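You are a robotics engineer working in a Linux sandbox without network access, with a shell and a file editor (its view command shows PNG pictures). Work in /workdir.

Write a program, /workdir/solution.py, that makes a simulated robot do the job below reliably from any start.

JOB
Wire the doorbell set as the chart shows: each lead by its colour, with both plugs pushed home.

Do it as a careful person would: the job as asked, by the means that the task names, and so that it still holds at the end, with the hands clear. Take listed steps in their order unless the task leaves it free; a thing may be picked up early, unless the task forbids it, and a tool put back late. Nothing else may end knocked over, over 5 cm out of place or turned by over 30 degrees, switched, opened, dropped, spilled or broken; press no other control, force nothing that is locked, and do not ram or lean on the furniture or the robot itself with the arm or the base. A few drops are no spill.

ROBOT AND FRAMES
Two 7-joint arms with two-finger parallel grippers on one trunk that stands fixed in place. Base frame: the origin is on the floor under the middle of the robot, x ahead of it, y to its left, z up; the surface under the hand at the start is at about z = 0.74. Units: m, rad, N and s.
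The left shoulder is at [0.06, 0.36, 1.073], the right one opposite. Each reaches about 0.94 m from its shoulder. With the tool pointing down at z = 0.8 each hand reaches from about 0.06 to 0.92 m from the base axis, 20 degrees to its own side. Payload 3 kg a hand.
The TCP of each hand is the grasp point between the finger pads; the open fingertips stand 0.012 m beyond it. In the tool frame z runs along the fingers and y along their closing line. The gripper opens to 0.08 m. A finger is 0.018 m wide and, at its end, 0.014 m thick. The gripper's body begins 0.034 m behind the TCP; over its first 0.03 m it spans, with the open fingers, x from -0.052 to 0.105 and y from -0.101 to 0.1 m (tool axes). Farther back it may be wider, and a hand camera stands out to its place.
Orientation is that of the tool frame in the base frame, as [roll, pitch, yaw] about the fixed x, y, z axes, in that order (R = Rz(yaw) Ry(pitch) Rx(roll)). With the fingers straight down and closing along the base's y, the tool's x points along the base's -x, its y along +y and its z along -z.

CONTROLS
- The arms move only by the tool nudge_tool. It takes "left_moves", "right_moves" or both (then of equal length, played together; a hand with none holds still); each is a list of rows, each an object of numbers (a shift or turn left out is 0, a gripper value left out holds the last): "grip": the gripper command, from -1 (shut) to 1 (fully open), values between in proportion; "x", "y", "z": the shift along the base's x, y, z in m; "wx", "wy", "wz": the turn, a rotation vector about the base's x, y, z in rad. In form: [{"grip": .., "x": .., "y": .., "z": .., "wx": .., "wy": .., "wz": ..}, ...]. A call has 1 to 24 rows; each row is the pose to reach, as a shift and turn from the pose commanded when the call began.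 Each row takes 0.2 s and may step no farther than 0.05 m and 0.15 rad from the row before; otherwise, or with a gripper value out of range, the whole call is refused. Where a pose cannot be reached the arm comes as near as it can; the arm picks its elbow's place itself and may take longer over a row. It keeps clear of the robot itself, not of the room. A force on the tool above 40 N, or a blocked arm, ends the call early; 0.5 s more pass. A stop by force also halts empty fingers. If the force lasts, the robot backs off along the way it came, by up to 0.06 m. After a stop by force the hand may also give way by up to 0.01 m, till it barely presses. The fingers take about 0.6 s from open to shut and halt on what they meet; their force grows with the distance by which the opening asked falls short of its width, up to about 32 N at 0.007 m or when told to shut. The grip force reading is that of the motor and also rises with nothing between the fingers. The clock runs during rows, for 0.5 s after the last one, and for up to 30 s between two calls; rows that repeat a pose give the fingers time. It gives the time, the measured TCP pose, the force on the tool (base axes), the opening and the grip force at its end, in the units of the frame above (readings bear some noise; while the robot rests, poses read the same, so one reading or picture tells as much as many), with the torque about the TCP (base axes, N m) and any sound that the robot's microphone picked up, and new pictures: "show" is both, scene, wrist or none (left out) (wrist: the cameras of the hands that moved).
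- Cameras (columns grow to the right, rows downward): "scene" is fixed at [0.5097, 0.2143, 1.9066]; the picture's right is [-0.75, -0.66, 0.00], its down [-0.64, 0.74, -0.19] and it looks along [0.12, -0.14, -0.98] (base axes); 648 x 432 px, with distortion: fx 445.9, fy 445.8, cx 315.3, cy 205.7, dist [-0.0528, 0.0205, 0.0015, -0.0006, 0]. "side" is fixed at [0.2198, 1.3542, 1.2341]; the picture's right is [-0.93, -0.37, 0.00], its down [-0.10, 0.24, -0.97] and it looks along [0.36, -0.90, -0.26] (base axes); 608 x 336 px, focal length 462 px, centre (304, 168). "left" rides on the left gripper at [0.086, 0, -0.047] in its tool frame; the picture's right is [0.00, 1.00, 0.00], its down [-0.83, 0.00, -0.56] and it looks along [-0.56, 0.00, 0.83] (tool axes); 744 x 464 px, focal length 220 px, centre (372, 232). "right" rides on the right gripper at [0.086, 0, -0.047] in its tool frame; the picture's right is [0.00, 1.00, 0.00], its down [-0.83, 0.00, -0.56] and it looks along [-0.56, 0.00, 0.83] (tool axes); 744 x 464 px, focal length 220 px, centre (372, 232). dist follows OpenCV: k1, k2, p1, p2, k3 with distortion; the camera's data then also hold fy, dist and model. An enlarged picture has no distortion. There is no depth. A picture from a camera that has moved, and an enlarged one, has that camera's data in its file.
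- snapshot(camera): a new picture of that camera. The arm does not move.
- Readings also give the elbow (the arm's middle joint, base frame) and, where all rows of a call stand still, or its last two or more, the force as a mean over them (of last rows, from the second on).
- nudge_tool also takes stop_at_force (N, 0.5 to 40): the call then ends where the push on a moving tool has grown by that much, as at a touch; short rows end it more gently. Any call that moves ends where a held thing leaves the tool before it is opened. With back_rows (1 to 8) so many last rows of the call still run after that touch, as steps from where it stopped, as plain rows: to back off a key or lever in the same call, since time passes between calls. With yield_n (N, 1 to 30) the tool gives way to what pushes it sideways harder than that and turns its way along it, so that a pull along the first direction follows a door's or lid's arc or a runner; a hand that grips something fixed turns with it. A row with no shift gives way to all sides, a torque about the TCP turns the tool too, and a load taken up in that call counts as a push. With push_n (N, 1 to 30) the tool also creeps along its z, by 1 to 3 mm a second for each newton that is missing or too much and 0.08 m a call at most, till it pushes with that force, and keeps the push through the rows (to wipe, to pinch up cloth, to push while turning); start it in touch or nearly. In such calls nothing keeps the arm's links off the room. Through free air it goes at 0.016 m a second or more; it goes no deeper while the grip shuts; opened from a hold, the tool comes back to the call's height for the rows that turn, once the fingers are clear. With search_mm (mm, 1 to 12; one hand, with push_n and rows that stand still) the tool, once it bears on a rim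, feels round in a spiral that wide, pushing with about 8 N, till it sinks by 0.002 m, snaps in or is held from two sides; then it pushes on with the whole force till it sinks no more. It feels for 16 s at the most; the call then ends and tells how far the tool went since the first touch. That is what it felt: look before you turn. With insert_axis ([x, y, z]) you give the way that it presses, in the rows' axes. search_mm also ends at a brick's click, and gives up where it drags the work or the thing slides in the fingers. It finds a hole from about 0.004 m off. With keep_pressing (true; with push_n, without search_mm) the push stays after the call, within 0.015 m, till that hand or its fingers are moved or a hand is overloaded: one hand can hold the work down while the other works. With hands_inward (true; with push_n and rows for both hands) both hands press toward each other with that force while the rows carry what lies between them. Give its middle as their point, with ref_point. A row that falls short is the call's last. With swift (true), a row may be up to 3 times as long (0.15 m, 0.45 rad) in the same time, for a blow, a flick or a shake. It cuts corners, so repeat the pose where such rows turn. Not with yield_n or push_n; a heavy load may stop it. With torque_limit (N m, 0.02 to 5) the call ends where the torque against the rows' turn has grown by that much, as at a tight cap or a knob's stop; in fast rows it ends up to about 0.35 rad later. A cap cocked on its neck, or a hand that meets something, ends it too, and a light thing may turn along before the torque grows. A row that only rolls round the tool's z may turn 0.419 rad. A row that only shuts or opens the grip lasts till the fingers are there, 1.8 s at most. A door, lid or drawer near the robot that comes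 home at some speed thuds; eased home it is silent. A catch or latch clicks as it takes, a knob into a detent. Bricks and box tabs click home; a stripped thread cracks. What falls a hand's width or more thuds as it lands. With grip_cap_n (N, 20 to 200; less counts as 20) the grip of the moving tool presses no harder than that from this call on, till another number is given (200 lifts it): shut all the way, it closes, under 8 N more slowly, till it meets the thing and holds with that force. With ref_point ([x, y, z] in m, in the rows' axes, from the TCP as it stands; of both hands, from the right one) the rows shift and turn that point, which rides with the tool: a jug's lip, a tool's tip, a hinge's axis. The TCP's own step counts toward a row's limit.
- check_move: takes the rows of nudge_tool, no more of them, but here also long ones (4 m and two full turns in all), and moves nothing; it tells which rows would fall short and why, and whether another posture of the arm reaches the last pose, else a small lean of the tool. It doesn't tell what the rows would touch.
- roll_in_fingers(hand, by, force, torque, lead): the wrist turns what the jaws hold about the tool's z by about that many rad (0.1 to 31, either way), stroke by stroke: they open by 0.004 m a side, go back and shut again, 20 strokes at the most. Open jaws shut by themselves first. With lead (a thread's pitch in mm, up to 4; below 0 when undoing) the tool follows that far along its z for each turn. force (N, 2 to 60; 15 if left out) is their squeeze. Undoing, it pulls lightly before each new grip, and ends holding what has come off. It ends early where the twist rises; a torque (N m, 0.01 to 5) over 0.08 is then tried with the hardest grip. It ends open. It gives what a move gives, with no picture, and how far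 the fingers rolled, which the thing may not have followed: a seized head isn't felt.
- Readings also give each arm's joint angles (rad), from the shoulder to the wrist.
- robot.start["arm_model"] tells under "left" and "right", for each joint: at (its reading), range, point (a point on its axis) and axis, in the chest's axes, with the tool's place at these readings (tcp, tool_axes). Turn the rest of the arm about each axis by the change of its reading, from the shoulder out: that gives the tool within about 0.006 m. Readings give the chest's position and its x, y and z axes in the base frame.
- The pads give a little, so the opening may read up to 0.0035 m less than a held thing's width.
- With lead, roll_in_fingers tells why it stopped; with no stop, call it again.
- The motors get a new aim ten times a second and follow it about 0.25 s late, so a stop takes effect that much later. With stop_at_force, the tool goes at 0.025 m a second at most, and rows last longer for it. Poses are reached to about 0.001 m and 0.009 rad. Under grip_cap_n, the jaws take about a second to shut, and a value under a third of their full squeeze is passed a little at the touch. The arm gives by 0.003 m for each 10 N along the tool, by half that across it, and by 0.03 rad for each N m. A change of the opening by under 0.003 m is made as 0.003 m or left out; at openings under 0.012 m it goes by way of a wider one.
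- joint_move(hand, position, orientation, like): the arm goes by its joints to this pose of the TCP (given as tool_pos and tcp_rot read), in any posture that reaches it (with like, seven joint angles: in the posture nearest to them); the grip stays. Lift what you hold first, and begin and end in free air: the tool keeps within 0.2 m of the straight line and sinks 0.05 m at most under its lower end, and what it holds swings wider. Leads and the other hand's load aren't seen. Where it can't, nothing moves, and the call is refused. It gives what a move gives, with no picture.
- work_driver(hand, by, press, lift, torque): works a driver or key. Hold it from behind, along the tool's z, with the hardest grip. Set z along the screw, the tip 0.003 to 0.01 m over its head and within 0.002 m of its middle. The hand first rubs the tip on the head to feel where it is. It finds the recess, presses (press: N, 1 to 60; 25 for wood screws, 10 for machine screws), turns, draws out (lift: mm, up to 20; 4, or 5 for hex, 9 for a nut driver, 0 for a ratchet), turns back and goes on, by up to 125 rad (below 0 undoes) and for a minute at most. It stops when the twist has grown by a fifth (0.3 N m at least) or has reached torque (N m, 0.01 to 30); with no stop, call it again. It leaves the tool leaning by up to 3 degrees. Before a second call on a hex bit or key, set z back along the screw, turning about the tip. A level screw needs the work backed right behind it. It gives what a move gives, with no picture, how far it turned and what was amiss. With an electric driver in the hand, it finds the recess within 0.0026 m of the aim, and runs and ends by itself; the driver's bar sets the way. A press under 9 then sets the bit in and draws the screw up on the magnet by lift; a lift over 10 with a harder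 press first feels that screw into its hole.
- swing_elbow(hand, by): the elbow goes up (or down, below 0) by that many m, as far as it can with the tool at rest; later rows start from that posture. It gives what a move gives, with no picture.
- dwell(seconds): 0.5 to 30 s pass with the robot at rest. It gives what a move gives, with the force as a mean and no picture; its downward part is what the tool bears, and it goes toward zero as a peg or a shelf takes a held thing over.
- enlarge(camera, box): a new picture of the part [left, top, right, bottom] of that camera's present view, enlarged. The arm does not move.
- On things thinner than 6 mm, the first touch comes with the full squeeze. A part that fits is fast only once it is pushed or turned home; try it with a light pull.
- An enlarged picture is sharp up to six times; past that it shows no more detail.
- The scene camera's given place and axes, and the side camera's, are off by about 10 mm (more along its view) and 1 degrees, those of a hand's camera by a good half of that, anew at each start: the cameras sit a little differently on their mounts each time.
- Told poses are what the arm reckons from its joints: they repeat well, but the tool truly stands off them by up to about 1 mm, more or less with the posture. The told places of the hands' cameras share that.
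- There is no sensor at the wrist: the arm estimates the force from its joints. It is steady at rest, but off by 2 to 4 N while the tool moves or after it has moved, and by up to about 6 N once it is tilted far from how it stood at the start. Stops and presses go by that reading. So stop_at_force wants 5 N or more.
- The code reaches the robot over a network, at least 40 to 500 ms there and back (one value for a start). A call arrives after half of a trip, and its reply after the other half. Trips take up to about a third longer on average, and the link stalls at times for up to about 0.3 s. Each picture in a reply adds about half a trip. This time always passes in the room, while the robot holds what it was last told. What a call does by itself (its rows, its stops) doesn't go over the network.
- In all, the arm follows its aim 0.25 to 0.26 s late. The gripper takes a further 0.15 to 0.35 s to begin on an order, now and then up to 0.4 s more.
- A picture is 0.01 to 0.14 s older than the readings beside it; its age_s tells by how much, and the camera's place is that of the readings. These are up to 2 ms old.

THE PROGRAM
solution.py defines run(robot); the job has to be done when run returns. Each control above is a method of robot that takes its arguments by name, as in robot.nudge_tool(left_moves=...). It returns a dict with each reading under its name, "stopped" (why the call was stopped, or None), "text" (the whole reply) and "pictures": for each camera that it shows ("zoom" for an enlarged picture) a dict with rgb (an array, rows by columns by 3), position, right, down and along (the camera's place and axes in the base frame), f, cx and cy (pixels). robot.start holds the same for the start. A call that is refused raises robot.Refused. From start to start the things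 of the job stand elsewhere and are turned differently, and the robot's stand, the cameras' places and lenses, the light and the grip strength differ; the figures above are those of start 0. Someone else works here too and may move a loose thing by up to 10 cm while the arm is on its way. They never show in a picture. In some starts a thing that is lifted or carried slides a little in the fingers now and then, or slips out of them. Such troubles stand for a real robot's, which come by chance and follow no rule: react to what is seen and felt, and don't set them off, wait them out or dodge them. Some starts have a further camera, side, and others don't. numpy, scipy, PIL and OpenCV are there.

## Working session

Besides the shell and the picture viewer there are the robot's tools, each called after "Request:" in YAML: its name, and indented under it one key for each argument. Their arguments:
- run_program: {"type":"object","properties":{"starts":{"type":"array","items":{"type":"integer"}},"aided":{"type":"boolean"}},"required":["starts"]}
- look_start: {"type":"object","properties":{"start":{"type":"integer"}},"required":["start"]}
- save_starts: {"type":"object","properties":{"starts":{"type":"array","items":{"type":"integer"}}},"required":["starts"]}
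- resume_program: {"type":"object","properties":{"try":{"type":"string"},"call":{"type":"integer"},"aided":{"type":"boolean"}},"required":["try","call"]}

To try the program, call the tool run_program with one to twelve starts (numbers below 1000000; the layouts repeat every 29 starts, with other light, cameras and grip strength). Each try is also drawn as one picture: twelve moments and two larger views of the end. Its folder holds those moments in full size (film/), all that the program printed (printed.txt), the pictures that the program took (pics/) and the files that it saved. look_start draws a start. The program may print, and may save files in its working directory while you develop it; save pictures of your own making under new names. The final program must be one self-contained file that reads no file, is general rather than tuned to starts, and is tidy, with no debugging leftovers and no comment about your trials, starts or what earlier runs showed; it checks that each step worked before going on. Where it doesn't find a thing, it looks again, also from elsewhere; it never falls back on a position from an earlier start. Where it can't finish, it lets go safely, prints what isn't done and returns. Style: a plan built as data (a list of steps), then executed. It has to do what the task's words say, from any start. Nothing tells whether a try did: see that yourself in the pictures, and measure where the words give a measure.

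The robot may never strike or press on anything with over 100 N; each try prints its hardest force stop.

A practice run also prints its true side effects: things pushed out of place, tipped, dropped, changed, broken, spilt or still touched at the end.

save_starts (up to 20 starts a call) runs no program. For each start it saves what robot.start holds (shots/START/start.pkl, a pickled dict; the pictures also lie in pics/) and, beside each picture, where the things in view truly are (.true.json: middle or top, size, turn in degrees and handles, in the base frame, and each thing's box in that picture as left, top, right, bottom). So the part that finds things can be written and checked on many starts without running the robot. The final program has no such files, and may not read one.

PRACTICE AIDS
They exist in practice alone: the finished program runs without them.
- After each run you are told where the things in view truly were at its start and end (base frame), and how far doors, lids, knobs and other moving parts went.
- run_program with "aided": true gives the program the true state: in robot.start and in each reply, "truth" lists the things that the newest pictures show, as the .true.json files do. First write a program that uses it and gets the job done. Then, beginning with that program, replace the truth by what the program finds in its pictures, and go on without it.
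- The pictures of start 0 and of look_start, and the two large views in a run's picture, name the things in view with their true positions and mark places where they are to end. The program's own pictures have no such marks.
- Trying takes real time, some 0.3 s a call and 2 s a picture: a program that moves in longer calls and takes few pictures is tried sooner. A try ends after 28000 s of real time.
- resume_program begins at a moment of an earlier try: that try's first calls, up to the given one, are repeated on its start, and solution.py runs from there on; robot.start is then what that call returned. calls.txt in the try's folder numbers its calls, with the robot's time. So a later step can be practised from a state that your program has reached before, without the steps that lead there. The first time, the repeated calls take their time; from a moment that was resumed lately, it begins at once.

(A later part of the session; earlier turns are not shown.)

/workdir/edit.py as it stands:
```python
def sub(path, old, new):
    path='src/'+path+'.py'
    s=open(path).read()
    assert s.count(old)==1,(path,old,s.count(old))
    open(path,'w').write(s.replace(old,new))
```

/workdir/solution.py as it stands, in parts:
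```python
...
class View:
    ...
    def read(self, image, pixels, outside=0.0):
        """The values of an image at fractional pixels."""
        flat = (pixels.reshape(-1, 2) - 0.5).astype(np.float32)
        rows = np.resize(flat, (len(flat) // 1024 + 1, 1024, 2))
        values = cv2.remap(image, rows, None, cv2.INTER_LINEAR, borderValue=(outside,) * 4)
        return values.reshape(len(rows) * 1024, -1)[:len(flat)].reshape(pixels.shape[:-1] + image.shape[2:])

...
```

```bash
cd /workdir && cat src/f_grasp.py; cat src/a_head.py
```

```text
# ---------------------------------------------------------------- planning grasps

#        the width held, the opening beforehand, the least and most gap of a good hold, the tips' height
WAYS = {"sides": (0.015, 0.030, 0.0115, 0.0165, 0.0043),
        "ends": (0.030, 0.045, 0.0100, 0.0400, 0.0100),
        "cable": (0.006, 0.028, EMPTY_GAP, 0.0045, 0.0003)}
LEASH, TAIL_LENGTH = 0.40, 0.06
FOLDED_LEAD = block(np.linspace(-FOLDED_LENGTH, 0.025, 16), (-0.025, 0.025), 0)


class Grasp:
    """A way to hold a lying thing: `place` and `turn` are those of the fingertips in the thing's frame."""

    def __init__(self, hand, way, place, turn, tilt, cost=0.0):
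        self.hand, self.way, self.place, self.turn, self.tilt, self.cost = hand, way, place, turn, tilt, cost
        self.width, self.opening, self.least_gap, self.most_gap, self.tip_height = WAYS[way]

    def pose_at(self, thing):
        """The hand's pose when it holds the thing in this way."""
        pose = np.array([0, 0, 0, thing[3] + self.turn, self.tilt + thing[4] * np.cos(self.turn)])
        lowest = 0.012 * np.cos(self.tilt) + (0.004 if self.way == "ends" else 0.009) * abs(np.sin(self.tilt))
        corner = np.sign(self.tilt) * 0.012 * max(abs(self.tilt) - 0.25, 0)
        pose[:3] = placed(thing, (*self.place, self.tip_height + lowest - PLUG_HALF_WIDTH))
        pose[:2] -= (axes_of(pose) @ (-corner, 0, -0.008))[:2]
        return pose

    def footprints(self, thing):
        """Points under the open fingertips and on their way as they close."""
        across = np.linspace(self.width / 2 + 0.005, self.opening / 2 + 0.014, 5)
        return placed(self.pose_at(thing), block((-0.009, -0.003, 0.003, 0.009), np.append(across, -across), -0.012))


def plug_grasps(hand, cost=0.0):
    """The grasps that serve to lay a plug elsewhere."""
    for turn, tilt, along in itertools.product((0, np.pi), (0.2, 0.0, -0.2, 0.35), (0, -0.008, 0.008)):
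        yield Grasp(hand, "sides", (along, 0), turn, tilt, cost + abs(tilt - 0.1) + 40 * abs(along))
    for side, skew, tilt in itertools.product((-1, 1), (0, -0.2, 0.2, -0.4, 0.4), (0.0, 0.15, 0.3, 0.45)):
        yield Grasp(hand, "ends", (0, 0), side * np.pi / 2 + skew, tilt, cost + 1 + 2 * tilt + 4 * abs(skew))


def cable_grasps(hand, thing, handle, cost):
    """The grasps that take a thing by its cable, at a handle."""
    place = (handle - thing)[:2] @ axes_of(thing)[:2, :2]
    for turn, tilt in itertools.product((0, np.pi), (0.0, 0.2, 0.35)):
        yield Grasp(hand, "cable", place, handle[3] + turn - thing[3], tilt, cost + 3 * tilt)


def fitting_grasps(rig, bench, socket):
    """The grasps with which a plug can be pushed into a socket."""
    grasps = [Grasp(hand, "sides", (along, 0), 0, 0.33 if bench.has_top(socket) else 0.25, 100 * abs(along + 0.005))
              for hand in SIDES for along in (-0.005, -0.009)]
    return [grasp for grasp in grasps if rig.within_reach(grasp.hand, grasp.pose_at(bench.seat(socket))) is not None]


def fold_in(berth):
    """The pose of the fold of a lead that lies in a berth, which is the pose of the middle between its plugs."""
    return np.append(placed(berth, (-FOLDED_LENGTH, 0, 0)), berth[3:])


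def tail_of(seat):
    """The pose of the cable where it comes down to the table behind a seated plug."""
    return moved(seat, x=-TAIL_LENGTH)


def crowding(points, plugs, room):
    """How deep the points come into the room around the plugs, in m."""
    depth = 0.0
    for plug in plugs:
        local = np.abs((points - plug[:3]) @ axes_of(plug))
        depth += max(0.0, room - np.linalg.norm(np.maximum(local - (0.022, 0.0075, 0.0075), 0), axis=1).min())
    return depth


def by_cost(options):
    """Options are tuples that begin with their cost."""
    return sorted(options, key=lambda option: option[0])


def cheapest(options):
    return min(options, key=lambda option: option[0], default=(np.inf, None, None, None))


class Planner:
    """Chooses grasps and places for one lead.

    `plugs` are all plugs that the hand must keep off, and `misses` are the grasps that were tried
    in vain, each with the hand's pose.
    """

    def __init__(self, rig, bench, layout, colour, plugs, misses):
        self.rig, self.bench, self.layout = rig, bench, layout
        self.colour, self.plugs, self.misses = colour, plugs, misses
        self.room = layout.distance_from([other for other in COLOURS if other != colour])
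        self.room_from_all = layout.distance_from(COLOURS)

    def reaches(self, grasp, thing, height=0.0):
        pose = moved(grasp.pose_at(thing), z=height)
        return pose[1] > self.bench.wall_y + 0.15 and self.rig.within_reach(grasp.hand, pose) is not None

    def hindrance(self, grasp, thing):
        """The cost of having the hand at the thing; infinite where it cannot be there."""
        if not self.reaches(grasp, thing):
            return np.inf
        points = placed(grasp.pose_at(thing), hand_points(grasp.opening))
        room = self.bench.clearance(points)
        if room < 0.005:
            return np.inf
        prints = grasp.footprints(thing)
        cost = 100 * max(0.0, 0.012 - room) + 2500 * crowding(np.vstack([points, prints]), self.plugs, 0.003)
        if grasp.way == "cable":
            between = np.linspace(-0.5, 0.5, 9) * grasp.opening
            jaws = placed(grasp.pose_at(thing), block((-0.009, 0, 0.009), between, -0.012))
            return (cost + 30 * np.mean(self.room_from_all(prints) < 0.001) + 10 * np.mean(self.room(prints) < 0.005)
                    + 7 * (self.room(jaws).min() < 0.003))
        covered = self.room(placed(thing, block(np.linspace(-0.015, 0.025, 9), 0, 0))).min() < 0.005
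        return cost + 3 * np.mean(self.room(prints) < 0.002) + 5 * covered

    def effort(self, grasp, thing):
        """The whole cost of a grasp, which grows with each like one that has missed."""
        pose = grasp.pose_at(thing)
        again = sum(1 + 2 * (missed.hand == grasp.hand and abs(wrapped(tried[3] - pose[3])) < 0.5)
                    for missed, tried in self.misses if missed.way == grasp.way and apart(tried, pose) < 0.03)
        return grasp.cost + again + self.hindrance(grasp, thing)

    def winding(self, grasp, thing, goal):
        """The cost of the wrist's turn between two places."""
        start, end = (self.rig.within_reach(grasp.hand, grasp.pose_at(place)) for place in (thing, goal))
        return np.inf if start is None or end is None else 4.0 * (abs(end[3] - start[3]) > 3.3)

    def ranked(self, grasps, thing):
        """The grasps that can be made, each with its effort, the easiest first."""
        efforts = ((self.effort(grasp, thing), grasp) for grasp in grasps)
        return by_cost(entry for entry in efforts if np.isfinite(entry[0]))

    # ---- the whole lead

    def berths(self, wanted):
        """Places for the folded lead near the wanted one, each with its cost."""
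        for x, y, yaw in block((-0.02, 0, 0.02), np.arange(-2, 3) * 0.03, (-0.15, 0, 0.15)):
            berth = moved(wanted, x, y, yaw=yaw)
            yield self.berth_cost(berth) + 25 * np.hypot(x, y) + 2 * abs(yaw), berth

    def halfway_berths(self, hand):
        """Places for the folded lead from which the other hand can take it on, each with its cost."""
        grasp = Grasp(other_than(hand), "cable", (0, 0), 0, 0)
        for back, y, yaw in block(np.arange(0.13, 0.26, 0.03), np.arange(-0.2, 0.21, 0.05), np.arange(-7, 8) * 0.3):
            fold = self.layout.pose((self.bench.face_x - back, y), yaw)
            farthest = moved(fold, x=0.03, y=-0.03 * SIDES[grasp.hand], yaw=-yaw)
            if self.reaches(grasp, farthest) and self.reaches(grasp, farthest, 0.3):
                berth = np.append(placed(fold, (FOLDED_LENGTH, 0, 0)), fold[3:])
                yield 6 + self.berth_cost(berth) + 100 * max(0.0, 0.04 - self.room(fold[None])[0]), berth

    def berth_cost(self, berth):
        points, margin = placed(berth, FOLDED_LEAD), self.bench.margin(berth)
        if margin < 0.11 or self.bench.margin(fold_in(berth)) < 0.015 or self.bench.clearance(points) < 0.02:
            return np.inf
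        nearness = np.maximum(1 - self.room(points) / 0.035, 0)
        return 4 * nearness.mean() + 2 * nearness[:4].max() + 2 * nearness[-6:].max() + 30 * max(0.0, 0.15 - margin)

    def hoisting_place(self):
        """The place over which the lead can be lifted with the least dragging."""
        x, y = self.layout.points(self.colour).mean(0)[:2]
        return np.clip(x, self.bench.table[0, 0] + 0.13, self.bench.face_x - 0.08), y

    def haul(self, ends, wanted):
        """How to lift the lead by its fold and lay it in the wanted berth, or halfway there.

        Returns the cost, the grasp, the fold, and the poses where the plugs land and where the fold is laid.
        """
        fold, options = self.layout.fold(self.colour, ends), []
        handles = [(apart(handle, fold), handle) for handle, _ in self.layout.handles(self.colour, ends)]
        for hand in SIDES:
            grasps = self.ranked((grasp for offset, handle in handles if offset < 0.04
                                  for grasp in cable_grasps(hand, fold, handle, 50 * offset)), fold)
            if not grasps:
                continue
            upright_grasp = Grasp(hand, "cable", (0, 0), -wanted[3], 0)
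            direct = self.reaches(upright_grasp, wanted) and self.reaches(upright_grasp, fold_in(wanted))
            berths = by_cost(self.berths(wanted) if direct else self.halfway_berths(hand))
            for effort, grasp in grasps[:12]:
                for cost, berth in berths:
                    if effort > 6 or effort + cost >= cheapest(options)[0]:
                        break
                    if self.reaches(grasp, berth, 0.3):
                        goal = fold_in(berth)
                        cost += effort + self.hindrance(grasp, goal) + self.winding(grasp, fold, goal) / 4
                        options.append((cost, grasp, fold, (berth, goal)))
        return cheapest(options)

    def fetch(self, ends, wanted, plug=None):
        """How to lift the lead by the given plug, or else by its cable, and stretch it out with its middle free.

        Returns the cost, the grasp, the thing held, and the poses where the far plug lands and the thing is laid.
        """
        bench, options = self.bench, []
        if plug is None:
            holds = [(grasp, handle, off_middle) for handle, ways in self.layout.handles(self.colour, ends)
                     for off_middle in [min(abs(LEAD_LENGTH / 2 - ways.min()), 0.24)]
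                     for hand in SIDES for grasp in cable_grasps(hand, handle, handle, 12 * off_middle)]
        else:
            holds = [(grasp, plug, LEAD_LENGTH / 2) for hand in SIDES for grasp in plug_grasps(hand, 5)]
        holds = by_cost((self.effort(*hold[:2]), *hold) for hold in holds)
        for effort, grasp, thing, off_middle in holds[:24]:
            length = FOLDED_LENGTH + off_middle
            effort += 5 * (not self.reaches(grasp, self.layout.pose(self.hoisting_place(), thing[3]), length + 0.04))
            for back, y, onward in block((0.11, 0.135, 0.16), bench.middle_y + np.arange(-10, 11) * 0.05, (-1, 1)):
                goal = self.layout.pose((bench.face_x - back, y), 0.5 * onward)
                landing, middle = moved(goal, x=0.01, y=-onward * length), moved(goal, x=-0.08, y=-onward * off_middle)
                cost = (effort + 4 * np.maximum(1 - self.room(np.linspace(landing, goal, 20)) / 0.035, 0).mean()
                        + 100 * max(0.0, 0.04 - self.room(middle[None])[0]) + 2 * abs(middle[1] - wanted[1])
                        + 2 * abs(landing[1] - thing[1]) + 40 * (back - 0.11))
                promising = cost < cheapest(options)[0] and bench.margin(landing) > 0.1
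                if promising and self.reaches(grasp, landing, length + 0.04):
                    cost += self.hindrance(grasp, goal) + self.winding(grasp, thing, goal) / 4
                    options.append((cost, grasp, thing, (landing, goal)))
        return cheapest(options)

    # ---- one plug

    def spots(self, plug, socket, anchor, used):
        """Places to lay the plug, each with a cost: free, well before the boxes, and reached by pulling the lead."""
        bench, trail = self.bench, placed(plug, (-0.12, 0, 0))
        xs, ys = bench.face_x - np.arange(0.11, 0.22, 0.02), bench.middle_y + np.arange(-0.45, 0.46, 0.025)
        for x, y, turn in block(xs, ys, np.linspace(-1.2, 1.2, 7)):
            spot = self.layout.pose((x, y), plug[3] + turn)
            rear, pull, shift = placed(spot, (-0.04, 0, 0)), spot[:2] - trail[:2], apart(spot, plug)
            if bench.margin(rear) > 0.04 and (anchor is None or np.linalg.norm(rear - anchor[:3]) < 0.36):
                around = placed(spot, block((-0.04, -0.02, 0, 0.02), (-0.018, 0, 0.018), 0))
                yield (200 * np.maximum(0.02 - self.room(around), 0).mean() + 100 * crowding(around, self.plugs, 0.035)
                       + 2 * shift + 30 * max(0.0, 0.035 - shift) + 2 * abs(y - bench.sockets[socket, 1])
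                       + 15 * max(0.0, 0.13 - np.linalg.norm(pull)) + 15 * max(0.0, 0.13 - bench.margin(spot))
                       + abs(wrapped(spot[3] - np.arctan2(pull[1], pull[0]))) + 0.4 * abs(turn)
                       + sum(2 for other in used if apart(other, spot) < 0.045)), spot

    def bring(self, plug, socket, anchor, seen, used):
        """How to get a plug to its socket; unless it was `seen` itself, only its cable can be taken.

        `anchor` is the lead's seated plug, if any, and `used` are the spots that the plug has had. A
        grasp is not moved farther from the anchor than the shortest way along the lead allows.
        Returns the cost, the grasp, the plug, and the spot to lay it on first, if it needs one.
        """
        seat, fitting = self.bench.seat(socket), fitting_grasps(self.rig, self.bench, socket)
        best = cheapest((self.effort(grasp, plug) + self.winding(grasp, plug, seat)
                         + abs(plug[1] - self.rig.shoulder[grasp.hand][1]), grasp, plug, None)
                        for grasp in fitting if seen)
        if best[0] < 4:
            return best
        leashes = {grasp: LEASH for hand in SIDES for grasp in plug_grasps(hand) if seen}
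        for handle, ways in self.layout.handles(self.colour, [plug] if anchor is None else [plug, tail_of(anchor)]):
            from_plug, from_anchor = ways[0], ways[-1] + TAIL_LENGTH
            if from_plug < min(0.2, from_anchor):
                ahead, aside = (handle - plug)[:2] @ axes_of(plug)[:2, :2]
                doubt = 6 * (abs(aside) > -0.4 * ahead)
                leashes.update({grasp: min(LEASH - from_plug, from_anchor - 0.02) for hand in SIDES
                                for grasp in cable_grasps(hand, plug, handle, 1.5 + 15 * from_plug + doubt)})
        shifts = self.ranked(leashes, plug)
        for cost, spot in by_cost(self.spots(plug, socket, anchor, used)):
            if not shifts or 2 + cost + shifts[0][0] >= best[0]:
                break
            for swing, weight in ((0, 3), (-0.5, 1), (0.5, 1)):
                later = moved(spot, x=0.005, yaw=swing)
                onward = [self.hindrance(grasp, later) + self.winding(grasp, later, seat) for grasp in fitting[::2]]
                cost += weight * min([1.5, *onward])
            for effort, grasp in shifts[:60]:
                if 2 + cost + effort >= best[0]:
                    break
                span = 0.0 if anchor is None else apart(grasp.pose_at(spot), anchor)
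                total = 2 + cost + effort + 150 * max(0.0, span - leashes[grasp])
                if total < best[0]:
                    total += self.hindrance(grasp, spot) + self.winding(grasp, plug, spot)
                    best = cheapest([best, (total, grasp, plug, spot)])
        return best


"""Wire the doorbell set as its chart shows.

The hands first calibrate their cameras on the brass rings of the sockets and read the chart. From
that a plan is made: lay the leads out side by side, plug them in one by one, and press every plug
home once more. Each step looks at the table, acts and looks again until it has worked.

A pose is (x, y, z, yaw, pitch) in the base frame, with a roll appended where it matters. A plug's
frame has its origin in the middle of the body and x toward the pin. A hand's frame has its origin
at the TCP, x away from the camera, y along the closing line and z from the fingertips to the wrist.
"""
import contextlib
import itertools

import cv2
import numpy as np
from scipy import ndimage
from scipy.optimize import least_squares, linear_sum_assignment
from scipy.sparse.csgraph import dijkstra
from scipy.spatial import cKDTree
from scipy.spatial.transform import Rotation

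TABLE_Z = 0.74
SOCKET_HEIGHT = 0.030
SOCKET_COUNT = 8
RING_RADIUS = 0.0104
BOX_HALF_WIDTH, WIDE_BOX_DEPTH, BOX_HEIGHT, BOX_TOP_HEIGHT = 0.038, 0.11, 0.068, 0.034
PLUG_HALF_LENGTH, PLUG_HALF_WIDTH = 0.015, 0.0075
LEAD_LENGTH, FOLDED_LENGTH, CABLE_HEIGHT = 0.565, 0.265, 0.003
COLOURS = ("red", "green", "blue", "white")

SIDES = {"left": 1, "right": -1}
OPENING, WIDE_OPENING, EMPTY_GAP = 0.030, 0.050, 0.0006
GIVE_PER_NEWTON = 0.0003
TOOL_TO_HAND = np.diag([-1.0, 1.0, -1.0])


class Failure(Exception):
    """A move or a check did not turn out as planned."""


def other_than(hand):
    return next(other for other in SIDES if other != hand)


# ---------------------------------------------------------------- geometry

def axes_of(pose):
    """The rotation matrix of a pose."""
    cy, sy, cp, sp = np.cos(pose[3]), np.sin(pose[3]), np.cos(pose[4]), np.sin(pose[4])
    axes = np.array([[cy * cp, -sy, -cy * sp], [sy * cp, cy, -sy * sp], [sp, 0.0, cp]])
    if len(pose) == 5:
        return axes
    return axes @ np.array([[1, 0, 0], [0, np.cos(pose[5]), -np.sin(pose[5])], [0, np.sin(pose[5]), np.cos(pose[5])]])


def placed(pose, points):
    """Points given in the frame of a pose, in the base frame."""
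    return np.asarray(points) @ axes_of(pose).T + pose[:3]


def moved(pose, x=0.0, y=0.0, z=0.0, yaw=0.0, pitch=0.0):
    return np.asarray(pose, float) + (x, y, z, yaw, pitch)


def apart(one, other):
    """The distance between two points or poses, as seen from above."""
    return np.hypot(one[0] - other[0], one[1] - other[1])


def wrapped(angle):
    return (angle + np.pi) % (2 * np.pi) - np.pi


def grid(xs, ys, zs):
    """All combinations of the coordinates, with the given ones that vary as leading axes."""
    return np.squeeze(np.stack(np.meshgrid(xs, ys, zs, indexing="ij"), -1)).astype(float)


def block(xs, ys, zs):
    """All combinations of the coordinates, as a list of points."""
    return grid(xs, ys, zs).reshape(-1, 3)


class View:
    """A picture of a hand's camera. `fix` is the camera's shift and turn from its told place."""

    def __init__(self, picture, fix):
        self.rgb = np.asarray(picture["rgb"], np.float32)
        self.focal = picture["f"]
        self.centre = np.array([picture["cx"], picture["cy"]])
        self.told_origin = np.array(picture["position"], float)
        told = np.column_stack([picture["right"], picture["down"], picture["along"]])
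        self.told_axes = Rotation.from_matrix(told).as_matrix()
        self.correct(fix)

    def correct(self, fix):
        self.origin = self.told_origin + self.told_axes @ fix[:3]
        self.axes = self.told_axes @ Rotation.from_rotvec(fix[3:]).as_matrix()

    def project(self, points):
        local = (np.asarray(points) - self.origin) @ self.axes
        return self.centre + self.focal * local[..., :2] / np.maximum(local[..., 2:], 1e-3)

    def read(self, image, pixels, outside=0.0):
        """The values of an image at fractional pixels."""
        flat = (pixels.reshape(-1, 2) - 0.5).astype(np.float32)
        rows = np.resize(flat, (len(flat) // 1024 + 1, 1024, 2))
        values = cv2.remap(image, rows, None, cv2.INTER_LINEAR, borderValue=(outside,) * 4)
        return values.reshape(len(rows) * 1024, -1)[:len(flat)].reshape(pixels.shape[:-1] + image.shape[2:])

    def sample(self, image, points, outside=0.0):
        """The values of an image where points of the room show in it."""
        return self.read(image, self.project(points), outside)

    def cover(self, solids, margin=0):
        """The mask of the pixels covered by convex solids, each given by its corners."""
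        mask = np.zeros(self.rgb.shape[:2], np.uint8)
        for corners in solids:
            depth = (corners - self.origin) @ self.axes[:, 2] - 0.02
            cuts = [corners[i] + (corners[j] - corners[i]) * depth[i] / (depth[i] - depth[j])
                    for i in np.flatnonzero(depth > 0) for j in np.flatnonzero(depth <= 0)]
            if depth.max() > 0:
                pixels = self.project(np.vstack([corners[depth > 0], *cuts])) - 0.5
                cv2.fillConvexPoly(mask, cv2.convexHull(np.round(pixels).astype(np.int32)), 1)
        return cv2.dilate(mask, np.ones((2 * margin + 1,) * 2, np.uint8)) > 0
```

```bash
cd /workdir && python3 - <<'E'
from edit import sub
sub('g_job', '''        if plug[2] < flat[2] + 0.002 and abs(plug[4]) < 0.11:
''', '''        if plug[2] < flat[2] + 0.002 and -0.09 < plug[4] < 0.035:
''')
E
sh mk.sh && python3 -c "import ast;ast.parse(open('solution.py').read())" && grep -n "close" runs/016_start187/dev.txt | sed -n 1,20p; cat src/x_try.py src/dev_rec.py
```

```text
69:[153] close [ 0.656 -0.046  0.746 -1.125 -0.005] [0.93, 0.92]
76:[169] close [ 0.609 -0.079  0.746 -1.074  0.002] [0.93, 0.92]
86:[185] close [ 0.664  0.211  0.747 -1.182 -0.017] [0.87, 0.91]
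93:[200] close [ 0.575  0.172  0.746 -0.784  0.031] [0.85, 0.91]
103:[217] close [ 0.694  0.366  0.746 -0.888 -0.03 ] [0.93, 0.92]
110:[234] close [0.722 0.36  0.748 0.534 0.044] [0.92, 0.92]
118:[253] close [0.644 0.281 0.75  0.061 0.093] [0.92, 0.92]
126:[272] close [0.643 0.283 0.75  0.068 0.082] [0.92, 0.92]
134:[289] close [0.736 0.289 0.749 0.035 0.101] [0.92, 0.9]
147:[323] close [ 0.672  0.227  0.749 -0.165  0.097] [0.92, 0.92]
157:[338] close [ 0.682 -0.465  0.746  1.191 -0.044] [0.92, 0.9]
169:[368] close [ 0.634 -0.306  0.747  1.238 -0.055] [0.92, 0.86]

_LOG=[]
def dev(*a):
    if a[0]=='cal':
        import pickle
        return pickle.dump(a[1:],open('cal.pkl','wb'))
    _LOG.append(f'[{len(_REC.log)-1}] '+' '.join(str(x) for x in a))

_run=run
def run(robot):
    import traceback
    global _REC
    np.set_printoptions(precision=3, suppress=True, linewidth=200)
    _REC=rec=_Rec(robot)
    try:
        _run(rec)
    except Exception:
        dev(traceback.format_exc()); print('CRASH')
    finally:
        rec.save(); open('dev.txt','w').write('\n'.join(_LOG)+'\n')

class _Rec:
    def __init__(s, robot):
        import pickle
        s._r = robot; s.start = robot.start; s.Refused = robot.Refused; s.log = [('start', {}, s._strip(robot.start))]
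    @staticmethod
    def _strip(rep):
        rep = dict(rep)
        rep['pictures'] = {c: {k: v for k, v in p.items() if k != 'rgb'} for c, p in rep.get('pictures', {}).items()}
        return rep
    def __getattr__(s, name):
        def call(**kw):
            rep = getattr(s._r, name)(**kw)
            s.log.append((name, kw, s._strip(rep)))
            return rep
        return call
    def save(s):
        import pickle
        pickle.dump(s.log, open('log.pkl', 'wb'))
```

Request:
run_program:
  starts: [187,203,204,207,209,210,211,212,213,214,217,218]

```text
start 187: the program ran to its end; ended at 1016 s after 396 calls; force stops 1, the hardest at 40 N; side effects: none; picture: runs/017_start187/film.png
truly, at the start (base frame, m): green lead middle [0.491, -0.291, 0.725]; green plug middle [0.511, -0.141, 0.747], turned -23.0 degrees; green plug middle [0.558, -0.161, 0.747], turned -25.0 degrees; white lead middle [0.581, 0.18, 0.743]; white plug middle [0.523, 0.038, 0.747], turned 160.0 degrees; white plug middle [0.571, 0.026, 0.747], turned 7.0 degrees; blue lead middle [0.685, 0.23, 0.743]; blue plug middle [0.671, 0.077, 0.747], turned 175.0 degrees; blue plug middle [0.721, 0.081, 0.747], turned 20.0 degrees; red lead middle [0.714, -0.251, 0.743]; red plug middle [0.64, -0.123, 0.747], turned -155.0 degrees; red plug middle [0.683, -0.097, 0.747], turned -156.0 degrees
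truly, at the end (base frame, m): green lead middle [0.648, 0.098, 0.769]; green plug middle [0.763, -0.052, 0.77], turned -92.0 degrees; green plug middle [0.763, 0.28, 0.77], turned -106.0 degrees; white lead middle [0.631, -0.011, 0.752]; white plug middle [0.763, -0.164, 0.77], turned 167.0 degrees; white plug middle [0.763, 0.14, 0.77], turned -104.0 degrees; blue lead middle [0.633, -0.144, 0.751]; blue plug middle [0.763, -0.3, 0.77], turned -140.0 degrees; blue plug middle [0.763, 0.004, 0.77], turned 128.0 degrees; red lead middle [0.64, -0.27, 0.752]; red plug middle [0.763, -0.108, 0.77], turned 80.0 degrees; red plug middle [0.763, -0.44, 0.77], turned 87.0 degrees
All leads are wired as the chart shows.

start 203: the program ran to its end; ended at 966 s after 375 calls; force stops 0; side effects: none; picture: runs/017_start203/film.png
truly, at the start (base frame, m): green lead middle [0.745, -0.171, 0.767]; green plug middle [0.675, -0.05, 0.747], turned 40.0 degrees; green plug middle [0.717, -0.022, 0.747], turned 39.0 degrees; white lead middle [0.639, 0.138, 0.743]; white plug middle [0.568, -0.006, 0.747], turned 154.0 degrees; white plug middle [0.603, 0.003, 0.747], turned 137.0 degrees; blue lead middle [0.775, 0.352, 0.744]; blue plug middle [0.92, 0.557, 0.748], turned -37.0 degrees; blue plug middle [0.748, 0.102, 0.747], turned -173.0 degrees; red lead middle [0.587, -0.32, 0.743]; red plug middle [0.626, -0.172, 0.747], turned 149.0 degrees; red plug middle [0.672, -0.192, 0.747], turned 141.0 degrees
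truly, at the end (base frame, m): green lead middle [0.676, 0.168, 0.766]; green plug middle [0.763, 0.33, 0.77], turned 90.0 degrees; green plug middle [0.763, -0.002, 0.77], turned 90.0 degrees; white lead middle [0.665, 0.036, 0.756]; white plug middle [0.763, -0.114, 0.769], turned 102.0 degrees; white plug middle [0.763, 0.189, 0.77], turned -123.0 degrees; blue lead middle [0.634, -0.098, 0.753]; blue plug middle [0.763, 0.054, 0.77], turned 82.0 degrees; blue plug middle [0.763, -0.25, 0.77], turned 84.0 degrees; red lead middle [0.638, -0.224, 0.754]; red plug middle [0.763, -0.058, 0.77], turned 19.0 degrees; red plug middle [0.763, -0.39, 0.77], turned -6.0 degrees
All leads are wired as the chart shows.

start 204: the program ran to its end; ended at 819 s after 367 calls; force stops 0; side effects: none; picture: runs/017_start204/film.png
truly, at the start (base frame, m): green lead middle [0.61, -0.122, 0.743]; green plug middle [0.666, 0.021, 0.747], turned 142.0 degrees; green plug middle [0.709, -0.005, 0.747], turned -21.0 degrees; white lead middle [0.562, 0.325, 0.743]; white plug middle [0.521, 0.176, 0.747], turned 168.0 degrees; white plug middle [0.567, 0.174, 0.747], turned 173.0 degrees; blue lead middle [0.624, 0.349, 0.744]; blue plug middle [0.682, 0.207, 0.747], turned 34.0 degrees; blue plug middle [0.721, 0.231, 0.747], turned 36.0 degrees; red lead middle [0.607, -0.287, 0.743]; red plug middle [0.674, -0.149, 0.747], turned 138.0 degrees; red plug middle [0.715, -0.178, 0.747], turned 131.0 degrees
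truly, at the end (base frame, m): green lead middle [0.67, 0.211, 0.77]; green plug middle [0.763, 0.38, 0.77], turned 33.0 degrees; green plug middle [0.763, 0.048, 0.77], turned -112.0 degrees; white lead middle [0.632, 0.079, 0.751]; white plug middle [0.763, -0.064, 0.77], turned 112.0 degrees; white plug middle [0.763, 0.24, 0.77], turned -83.0 degrees; blue lead middle [0.633, -0.049, 0.751]; blue plug middle [0.763, -0.2, 0.77], turned -91.0 degrees; blue plug middle [0.763, 0.104, 0.77], turned -118.0 degrees; red lead middle [0.638, -0.175, 0.753]; red plug middle [0.763, -0.008, 0.77], turned 36.0 degrees; red plug middle [0.763, -0.34, 0.77], turned -71.0 degrees
All leads are wired as the chart shows.

start 207: the program ran to its end; ended at 685 s after 315 calls; force stops 0; side effects: none; picture: runs/017_start207/film.png
truly, at the start (base frame, m): green lead middle [0.531, -0.464, 0.744]; green plug middle [0.507, -0.311, 0.747], turned 51.0 degrees; green plug middle [0.573, -0.315, 0.747], turned 8.0 degrees; white lead middle [0.475, 0.129, 0.743]; white plug middle [0.441, -0.021, 0.747], turned 170.0 degrees; white plug middle [0.491, -0.024, 0.747], turned 16.0 degrees; blue lead middle [0.634, 0.033, 0.743]; blue plug middle [0.584, -0.105, 0.747], turned 152.0 degrees; blue plug middle [0.63, -0.124, 0.747], turned -14.0 degrees; red lead middle [0.569, -0.349, 0.743]; red plug middle [0.505, -0.215, 0.747], turned 16.0 degrees; red plug middle [0.552, -0.193, 0.747], turned -171.0 degrees; wiring chart middle [0.914, -0.009, 0.873], turned -90.0 degrees
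truly, at the end (base frame, m): green lead middle [0.538, 0.062, 0.753]; green plug middle [0.663, 0.23, 0.77], turned 80.0 degrees; green plug middle [0.663, -0.102, 0.77], turned 83.0 degrees; white lead middle [0.531, -0.062, 0.751]; white plug middle [0.663, -0.214, 0.77], turned -94.0 degrees; white plug middle [0.663, 0.09, 0.77], turned -81.0 degrees; blue lead middle [0.534, -0.204, 0.75]; blue plug middle [0.663, -0.35, 0.77], turned -102.0 degrees; blue plug middle [0.663, -0.046, 0.77], turned -102.0 degrees; red lead middle [0.537, -0.325, 0.753]; red plug middle [0.663, -0.158, 0.77], turned -77.0 degrees; red plug middle [0.663, -0.49, 0.77], turned 94.0 degrees
All leads are wired as the chart shows.

start 209: the program ran to its end; ended at 915 s after 414 calls; force stops 1, the hardest at 40 N; side effects: none; picture: runs/017_start209/film.png
truly, at the start (base frame, m): green lead middle [0.587, -0.135, 0.743]; green plug middle [0.573, 0.018, 0.747], turned 169.0 degrees; green plug middle [0.622, 0.014, 0.747], turned 5.0 degrees; white lead middle [0.673, 0.348, 0.745]; white plug middle [0.559, 0.246, 0.747], turned 135.0 degrees; white plug middle [0.597, 0.215, 0.747], turned -27.0 degrees; blue lead middle [0.652, 0.286, 0.743]; blue plug middle [0.62, 0.134, 0.747], turned 168.0 degrees; blue plug middle [0.67, 0.135, 0.747], turned -1.0 degrees; red lead middle [0.656, -0.266, 0.743]; red plug middle [0.701, -0.119, 0.747], turned 147.0 degrees; red plug middle [0.746, -0.141, 0.747], turned 139.0 degrees
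truly, at the end (base frame, m): green lead middle [0.675, 0.213, 0.759]; green plug middle [0.763, 0.38, 0.77], turned 61.0 degrees; green plug middle [0.763, 0.048, 0.769], turned 87.0 degrees; white lead middle [0.632, 0.091, 0.752]; white plug middle [0.763, -0.064, 0.77], turned 145.0 degrees; white plug middle [0.763, 0.24, 0.77], turned 102.0 degrees; blue lead middle [0.633, -0.049, 0.75]; blue plug middle [0.763, -0.2, 0.77], turned 92.0 degrees; blue plug middle [0.763, 0.104, 0.77], turned 96.0 degrees; red lead middle [0.638, -0.174, 0.753]; red plug middle [0.763, -0.008, 0.77], turned 57.0 degrees; red plug middle [0.763, -0.34, 0.77], turned 86.0 degrees
All leads are wired as the chart shows.

start 210: the program ran to its end; ended at 738 s after 348 calls; force stops 0; side effects: none; picture: runs/017_start210/film.png
truly, at the start (base frame, m): green lead middle [0.602, -0.158, 0.743]; green plug middle [0.57, -0.008, 0.747], turned 176.0 degrees; green plug middle [0.62, -0.006, 0.747], turned 26.0 degrees; white lead middle [0.651, 0.1, 0.743]; white plug middle [0.659, -0.054, 0.747], turned 28.0 degrees; white plug middle [0.708, -0.04, 0.747], turned 25.0 degrees; blue lead middle [0.631, 0.183, 0.756]; blue plug middle [0.666, 0.04, 0.748], turned -148.0 degrees; blue plug middle [0.733, 0.062, 0.748], turned -137.0 degrees; red lead middle [0.725, -0.346, 0.743]; red plug middle [0.666, -0.205, 0.747], turned -174.0 degrees; red plug middle [0.715, -0.193, 0.747], turned 179.0 degrees
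truly, at the end (base frame, m): green lead middle [0.638, 0.165, 0.752]; green plug middle [0.763, 0.33, 0.77], turned 48.0 degrees; green plug middle [0.763, -0.002, 0.77], turned -80.0 degrees; white lead middle [0.633, 0.041, 0.751]; white plug middle [0.763, -0.114, 0.77], turned -90.0 degrees; white plug middle [0.763, 0.19, 0.77], turned -91.0 degrees; blue lead middle [0.632, -0.098, 0.75]; blue plug middle [0.763, -0.25, 0.77], turned 54.0 degrees; blue plug middle [0.763, 0.054, 0.77], turned 89.0 degrees; red lead middle [0.639, -0.224, 0.756]; red plug middle [0.763, -0.058, 0.77], turned -10.0 degrees; red plug middle [0.763, -0.39, 0.77], turned 86.0 degrees
All leads are wired as the chart shows.

start 211: the program ran to its end; ended at 925 s after 414 calls; force stops 1, the hardest at 40 N; side effects: none; picture: runs/017_start211/film.png
truly, at the start (base frame, m): green lead middle [0.561, -0.235, 0.743]; green plug middle [0.557, -0.116, 0.747], turned -153.0 degrees; green plug middle [0.599, -0.089, 0.747], turned 40.0 degrees; white lead middle [0.503, 0.114, 0.744]; white plug middle [0.458, -0.034, 0.747], turned -2.0 degrees; white plug middle [0.508, -0.037, 0.747], turned 2.0 degrees; blue lead middle [0.549, 0.165, 0.744]; blue plug middle [0.555, 0.011, 0.747], turned -177.0 degrees; blue plug middle [0.604, 0.021, 0.747], turned 26.0 degrees; red lead middle [0.601, -0.391, 0.743]; red plug middle [0.584, -0.238, 0.747], turned 171.0 degrees; red plug middle [0.634, -0.241, 0.747], turned 163.0 degrees
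truly, at the end (base frame, m): green lead middle [0.545, 0.124, 0.757]; green plug middle [0.663, 0.28, 0.77], turned -90.0 degrees; green plug middle [0.663, -0.052, 0.77], turned 73.0 degrees; white lead middle [0.531, -0.018, 0.751]; white plug middle [0.663, -0.164, 0.77], turned 109.0 degrees; white plug middle [0.663, 0.14, 0.77], turned 143.0 degrees; blue lead middle [0.532, -0.154, 0.752]; blue plug middle [0.663, -0.3, 0.77], turned 99.0 degrees; blue plug middle [0.663, 0.004, 0.77], turned -148.0 degrees; red lead middle [0.538, -0.274, 0.753]; red plug middle [0.663, -0.108, 0.77], turned -86.0 degrees; red plug middle [0.663, -0.44, 0.77], turned 75.0 degrees
All leads are wired as the chart shows.

start 212: the program ran to its end; ended at 754 s after 349 calls; force stops 0; side effects: none; picture: runs/017_start212/film.png
truly, at the start (base frame, m): green lead middle [0.646, -0.117, 0.743]; green plug middle [0.626, 0.025, 0.747], turned -172.0 degrees; green plug middle [0.675, 0.038, 0.747], turned 21.0 degrees; white lead middle [0.635, 0.365, 0.743]; white plug middle [0.614, 0.213, 0.747], turned 168.0 degrees; white plug middle [0.663, 0.215, 0.748], turned -129.0 degrees; blue lead middle [0.684, 0.265, 0.743]; blue plug middle [0.63, 0.122, 0.747], turned 144.0 degrees; blue plug middle [0.679, 0.112, 0.747], turned 31.0 degrees; red lead middle [0.715, -0.186, 0.743]; red plug middle [0.695, -0.04, 0.747], turned -178.0 degrees; red plug middle [0.745, -0.032, 0.747], turned -178.0 degrees
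truly, at the end (base frame, m): green lead middle [0.68, 0.216, 0.759]; green plug middle [0.763, 0.38, 0.77], turned -92.0 degrees; green plug middle [0.763, 0.048, 0.77], turned 88.0 degrees; white lead middle [0.631, 0.087, 0.751]; white plug middle [0.763, -0.064, 0.77], turned 106.0 degrees; white plug middle [0.763, 0.24, 0.77], turned 140.0 degrees; blue lead middle [0.632, -0.054, 0.75]; blue plug middle [0.763, -0.2, 0.77], turned 98.0 degrees; blue plug middle [0.763, 0.104, 0.77], turned -89.0 degrees; red lead middle [0.638, -0.169, 0.753]; red plug middle [0.763, -0.008, 0.77], turned -103.0 degrees; red plug middle [0.763, -0.34, 0.77], turned 76.0 degrees
All leads are wired as the chart shows.

start 213: the program ran to its end; ended at 961 s after 436 calls; force stops 0; side effects: none; picture: runs/017_start213/film.png
truly, at the start (base frame, m): green lead middle [0.625, -0.11, 0.743]; green plug middle [0.584, 0.038, 0.747], turned 178.0 degrees; green plug middle [0.634, 0.044, 0.747], turned 52.0 degrees; white lead middle [0.526, 0.396, 0.743]; white plug middle [0.511, 0.243, 0.747], turned 177.0 degrees; white plug middle [0.561, 0.247, 0.747], turned 169.0 degrees; blue lead middle [0.591, 0.262, 0.743]; blue plug middle [0.567, 0.106, 0.747], turned -165.0 degrees; blue plug middle [0.613, 0.126, 0.747], turned 37.0 degrees; red lead middle [0.634, -0.289, 0.744]; red plug middle [0.639, -0.135, 0.748], turned -143.0 degrees; red plug middle [0.687, -0.145, 0.747], turned 136.0 degrees
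truly, at the end (base frame, m): green lead middle [0.628, 0.211, 0.757]; green plug middle [0.713, 0.048, 0.77], turned -113.0 degrees; green plug middle [0.713, 0.38, 0.769], turned 168.0 degrees; white lead middle [0.582, 0.084, 0.752]; white plug middle [0.713, -0.064, 0.77], turned 90.0 degrees; white plug middle [0.713, 0.24, 0.77], turned 92.0 degrees; blue lead middle [0.586, -0.035, 0.75]; blue plug middle [0.713, -0.2, 0.77], turned 146.0 degrees; blue plug middle [0.713, 0.104, 0.77], turned -89.0 degrees; red lead middle [0.588, -0.174, 0.753]; red plug middle [0.713, -0.008, 0.77], turned 97.0 degrees; red plug middle [0.713, -0.34, 0.77], turned 33.0 degrees
All leads are wired as the chart shows.

start 214: the program ran to its end; ended at 1305 s after 590 calls; force stops 0; side effects: none; picture: runs/017_start214/film.png
truly, at the start (base frame, m): green lead middle [0.598, -0.303, 0.743]; green plug middle [0.612, -0.15, 0.747], turned 159.0 degrees; green plug middle [0.66, -0.162, 0.747], turned -4.0 degrees; white lead middle [0.638, 0.159, 0.743]; white plug middle [0.538, 0.043, 0.747], turned 142.0 degrees; white plug middle [0.58, 0.017, 0.747], turned 120.0 degrees; blue lead middle [0.717, 0.137, 0.744]; blue plug middle [0.64, 0.008, 0.747], turned 148.0 degrees; blue plug middle [0.686, -0.014, 0.747], turned -18.0 degrees; red lead middle [0.629, -0.451, 0.743]; red plug middle [0.674, -0.304, 0.747], turned 147.0 degrees; red plug middle [0.718, -0.326, 0.747], turned 140.0 degrees
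truly, at the end (base frame, m): green lead middle [0.643, 0.062, 0.765]; green plug middle [0.763, 0.23, 0.77], turned -113.0 degrees; green plug middle [0.763, -0.102, 0.77], turned -91.0 degrees; white lead middle [0.631, -0.061, 0.751]; white plug middle [0.763, -0.214, 0.77], turned 109.0 degrees; white plug middle [0.763, 0.09, 0.77], turned -172.0 degrees; blue lead middle [0.631, -0.198, 0.75]; blue plug middle [0.763, -0.35, 0.77], turned 176.0 degrees; blue plug middle [0.763, -0.046, 0.77], turned 114.0 degrees; red lead middle [0.637, -0.326, 0.752]; red plug middle [0.763, -0.158, 0.77], turned 62.0 degrees; red plug middle [0.763, -0.49, 0.77], turned -9.0 degrees
All leads are wired as the chart shows.

start 217: the program ran to its end; ended at 983 s after 401 calls; force stops 0; side effects: none; picture: runs/017_start217/film.png
truly, at the start (base frame, m): green lead middle [0.621, -0.262, 0.743]; green plug middle [0.625, -0.141, 0.747], turned -156.0 degrees; green plug middle [0.667, -0.116, 0.747], turned 37.0 degrees; white lead middle [0.645, 0.077, 0.743]; white plug middle [0.545, -0.038, 0.747], turned -21.0 degrees; white plug middle [0.586, -0.067, 0.747], turned -22.0 degrees; blue lead middle [0.672, 0.155, 0.744]; blue plug middle [0.655, 0.003, 0.747], turned 174.0 degrees; blue plug middle [0.704, 0.005, 0.747], turned 5.0 degrees; red lead middle [0.647, -0.334, 0.743]; red plug middle [0.677, -0.184, 0.747], turned 153.0 degrees; red plug middle [0.724, -0.202, 0.747], turned 145.0 degrees
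truly, at the end (base frame, m): green lead middle [0.642, 0.08, 0.755]; green plug middle [0.763, 0.23, 0.77], turned 61.0 degrees; green plug middle [0.763, -0.102, 0.77], turned -69.0 degrees; white lead middle [0.632, -0.069, 0.753]; white plug middle [0.763, -0.214, 0.77], turned 146.0 degrees; white plug middle [0.763, 0.09, 0.77], turned -130.0 degrees; blue lead middle [0.632, -0.198, 0.752]; blue plug middle [0.763, -0.046, 0.77], turned -84.0 degrees; blue plug middle [0.763, -0.35, 0.77], turned 7.0 degrees; red lead middle [0.638, -0.325, 0.753]; red plug middle [0.763, -0.158, 0.77], turned -91.0 degrees; red plug middle [0.763, -0.49, 0.77], turned 89.0 degrees
All leads are wired as the chart shows.

start 218: the program ran to its end; ended at 715 s after 328 calls; force stops 0; side effects: none; picture: runs/017_start218/film.png
truly, at the start (base frame, m): green lead middle [0.598, -0.298, 0.743]; green plug middle [0.524, -0.164, 0.747], turned -168.0 degrees; green plug middle [0.571, -0.147, 0.747], turned 32.0 degrees; white lead middle [0.463, 0.052, 0.743]; white plug middle [0.43, -0.099, 0.747], turned 170.0 degrees; white plug middle [0.48, -0.101, 0.747], turned 17.0 degrees; blue lead middle [0.546, 0.216, 0.743]; blue plug middle [0.575, 0.065, 0.747], turned -170.0 degrees; blue plug middle [0.622, 0.082, 0.747], turned 35.0 degrees; red lead middle [0.603, -0.446, 0.743]; red plug middle [0.537, -0.315, 0.747], turned -156.0 degrees; red plug middle [0.583, -0.29, 0.747], turned -159.0 degrees
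truly, at the end (base frame, m): green lead middle [0.538, 0.064, 0.752]; green plug middle [0.663, 0.23, 0.77], turned 77.0 degrees; green plug middle [0.663, -0.102, 0.77], turned 84.0 degrees; white lead middle [0.557, -0.062, 0.755]; white plug middle [0.663, -0.214, 0.77], turned -86.0 degrees; white plug middle [0.663, 0.09, 0.77], turned 91.0 degrees; blue lead middle [0.534, -0.197, 0.75]; blue plug middle [0.663, -0.35, 0.77], turned 165.0 degrees; blue plug middle [0.663, -0.046, 0.77], turned 129.0 degrees; red lead middle [0.538, -0.317, 0.754]; red plug middle [0.663, -0.158, 0.77], turned -80.0 degrees; red plug middle [0.663, -0.49, 0.77], turned -87.0 degrees
All leads are wired as the chart shows.
```

```bash
cd /workdir && python3 res.py 017; python3 t18.py 017; python3 t39.py | grep -E '^(017|[0-9]+ [0-9]+$)'; grep -n "pitch\|-0.09 < plug" src/g_job.py | head
```

```text
runs/017_start187 27 tries
runs/017_start203 27 tries
    [18] FAIL the green plug lies otherwise than it seemed
    [24] FAIL the green plug lies otherwise than it seemed
runs/017_start204 25 tries
    [220] search [] [ -4.269   0.122  -9.362  -3.159 -27.974] [-4.3, -1.2, -4.7] None
    [221] FAIL the plug did not snap in
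runs/017_start207 22 tries
    [219] search ['heard: snap'] [ -0.266   3.819   0.778 -76.402 -60.94 ] [-2.9, -0.6, 0.3] stopped in row 10 (left hand): it sank and bears again, or is held from two sides
runs/017_start209 28 tries
    [184] search [] [   5.448   -0.387    3.554   10.88  -128.966] [-1.8, 0.4, -1.7] stopped in row 10 (left hand): it sank and bears again, or is held from two sides; the co
    [185] FAIL the plug did not snap in
    [203] search ['heard: snap'] [  4.248   0.513   0.854 -34.037 -47.   ] [-4.2, 1.1, -0.2] stopped in row 10 (left hand): it sank and bears again, or is held from two sides
    [220] search [] [ -1.157  -0.17   -1.131 -28.251 -33.975] [-2.3, 0.3, -0.4] stopped in row 10 (left hand): it sank and bears again, or is held from two sides; the command
    [221] FAIL the plug did not snap in
    [269] FAIL the lead is not squarely between the fingers
runs/017_start210 25 tries
    [130] FAIL the blue plug lies otherwise than it seemed
runs/017_start211 30 tries
    [62] FAIL the fingers met something on their way down
    [73] FAIL the fingers met something on their way down
    [190] FAIL the blue plug lies otherwise than it seemed
    [229] FAIL the white plug lies otherwise than it seemed
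    [288] FAIL the lead is not squarely between the fingers
runs/017_start212 24 tries
    [25] FAIL the lead is not squarely between the fingers
runs/017_start213 29 tries
    [28] FAIL the lead is not squarely between the fingers
    [275] search [] [ -0.752   0.396 -15.015  -0.506 -29.94 ] [-5.0, -4.3, -7.3] None
    [276] FAIL the plug did not snap in
runs/017_start214 42 tries
    [283] carried None 0.0143 [-0.5, -0.4, 0.4] ['heard: pop']
    [320] FAIL press
runs/017_start217 27 tries
runs/017_start218 23 tries
tart187 251 {'stop_at_force': 6} stopped in row 6 (left hand): the force on the tool passed its limit at 40  [-0.222  0.349  0.012] [0.   0.33]
tart209 148 {'stop_at_force': 6} stopped in row 8 (left hand): the force on the tool passed its limit at 40  [-0.088  0.059  0.011] [ 0.   -2.57]
tart211 161 {'stop_at_force': 6} stopped in row 6 (left hand): the force on the tool passed its limit at 40  [-0.263  0.489  0.012] [0.   0.77]
tart211 288 {} stopped in row 7 (left hand): the held thing left the tool; the commanded p [-0.048  0.385  0.113] [0.31 2.51]
499 20
017_204 207 green 4 left False 0.746 0.31 -0.002 0.93 0.78 0.0004 0.0139 0.0139 31.8 -0.005 [-7.0, -0.9, -3.6, -2.1, -16.0]
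017_207 206 green 4 left False 0.747 -0.249 -0.055 0.93 0.92 0.0006 0.014 0.014 26.0 -0.005 [-10.0, 0.6, -0.9, 5.7, -7.0]
017_209 172 white 6 left False 0.748 -1.141 0.008 0.87 0.92 -0.0001 0.0138 0.0138 29.0 -0.005 [-0.5, -0.4, -2.2, 1.3, -16.0]
017_209 191 white 6 left False 0.748 -1.264 -0.012 0.88 0.92 0.0004 0.0138 0.0138 29.2 -0.005 [-2.2, -0.4, -2.2, 0.1, -12.0]
017_209 207 white 2 left False 0.749 -1.182 -0.022 0.88 0.92 0.0006 0.0139 0.0139 28.4 -0.005 [-1.2, -1.0, -1.5, 0.9, -16.0]
017_213 263 green 7 left False 0.747 -0.108 0.001 0.75 0.76 -0.0005 0.0142 0.0146 29.3 -0.005 [-2.7, -0.3, -6.7, 3.1, -16.0]
62:    def look_at(self, grasp, thing, target, aside, height, pitch):
66:        self.hover(grasp, moved(thing, *across), height, pitch)
85:        if plug[2] < flat[2] + 0.002 and -0.09 < plug[4] < 0.035:
115:    def hover(self, grasp, thing, height, pitch):
119:        path = self.bench.above_boxes([moved(pose, z=height, pitch=pitch - pose[4])])
```

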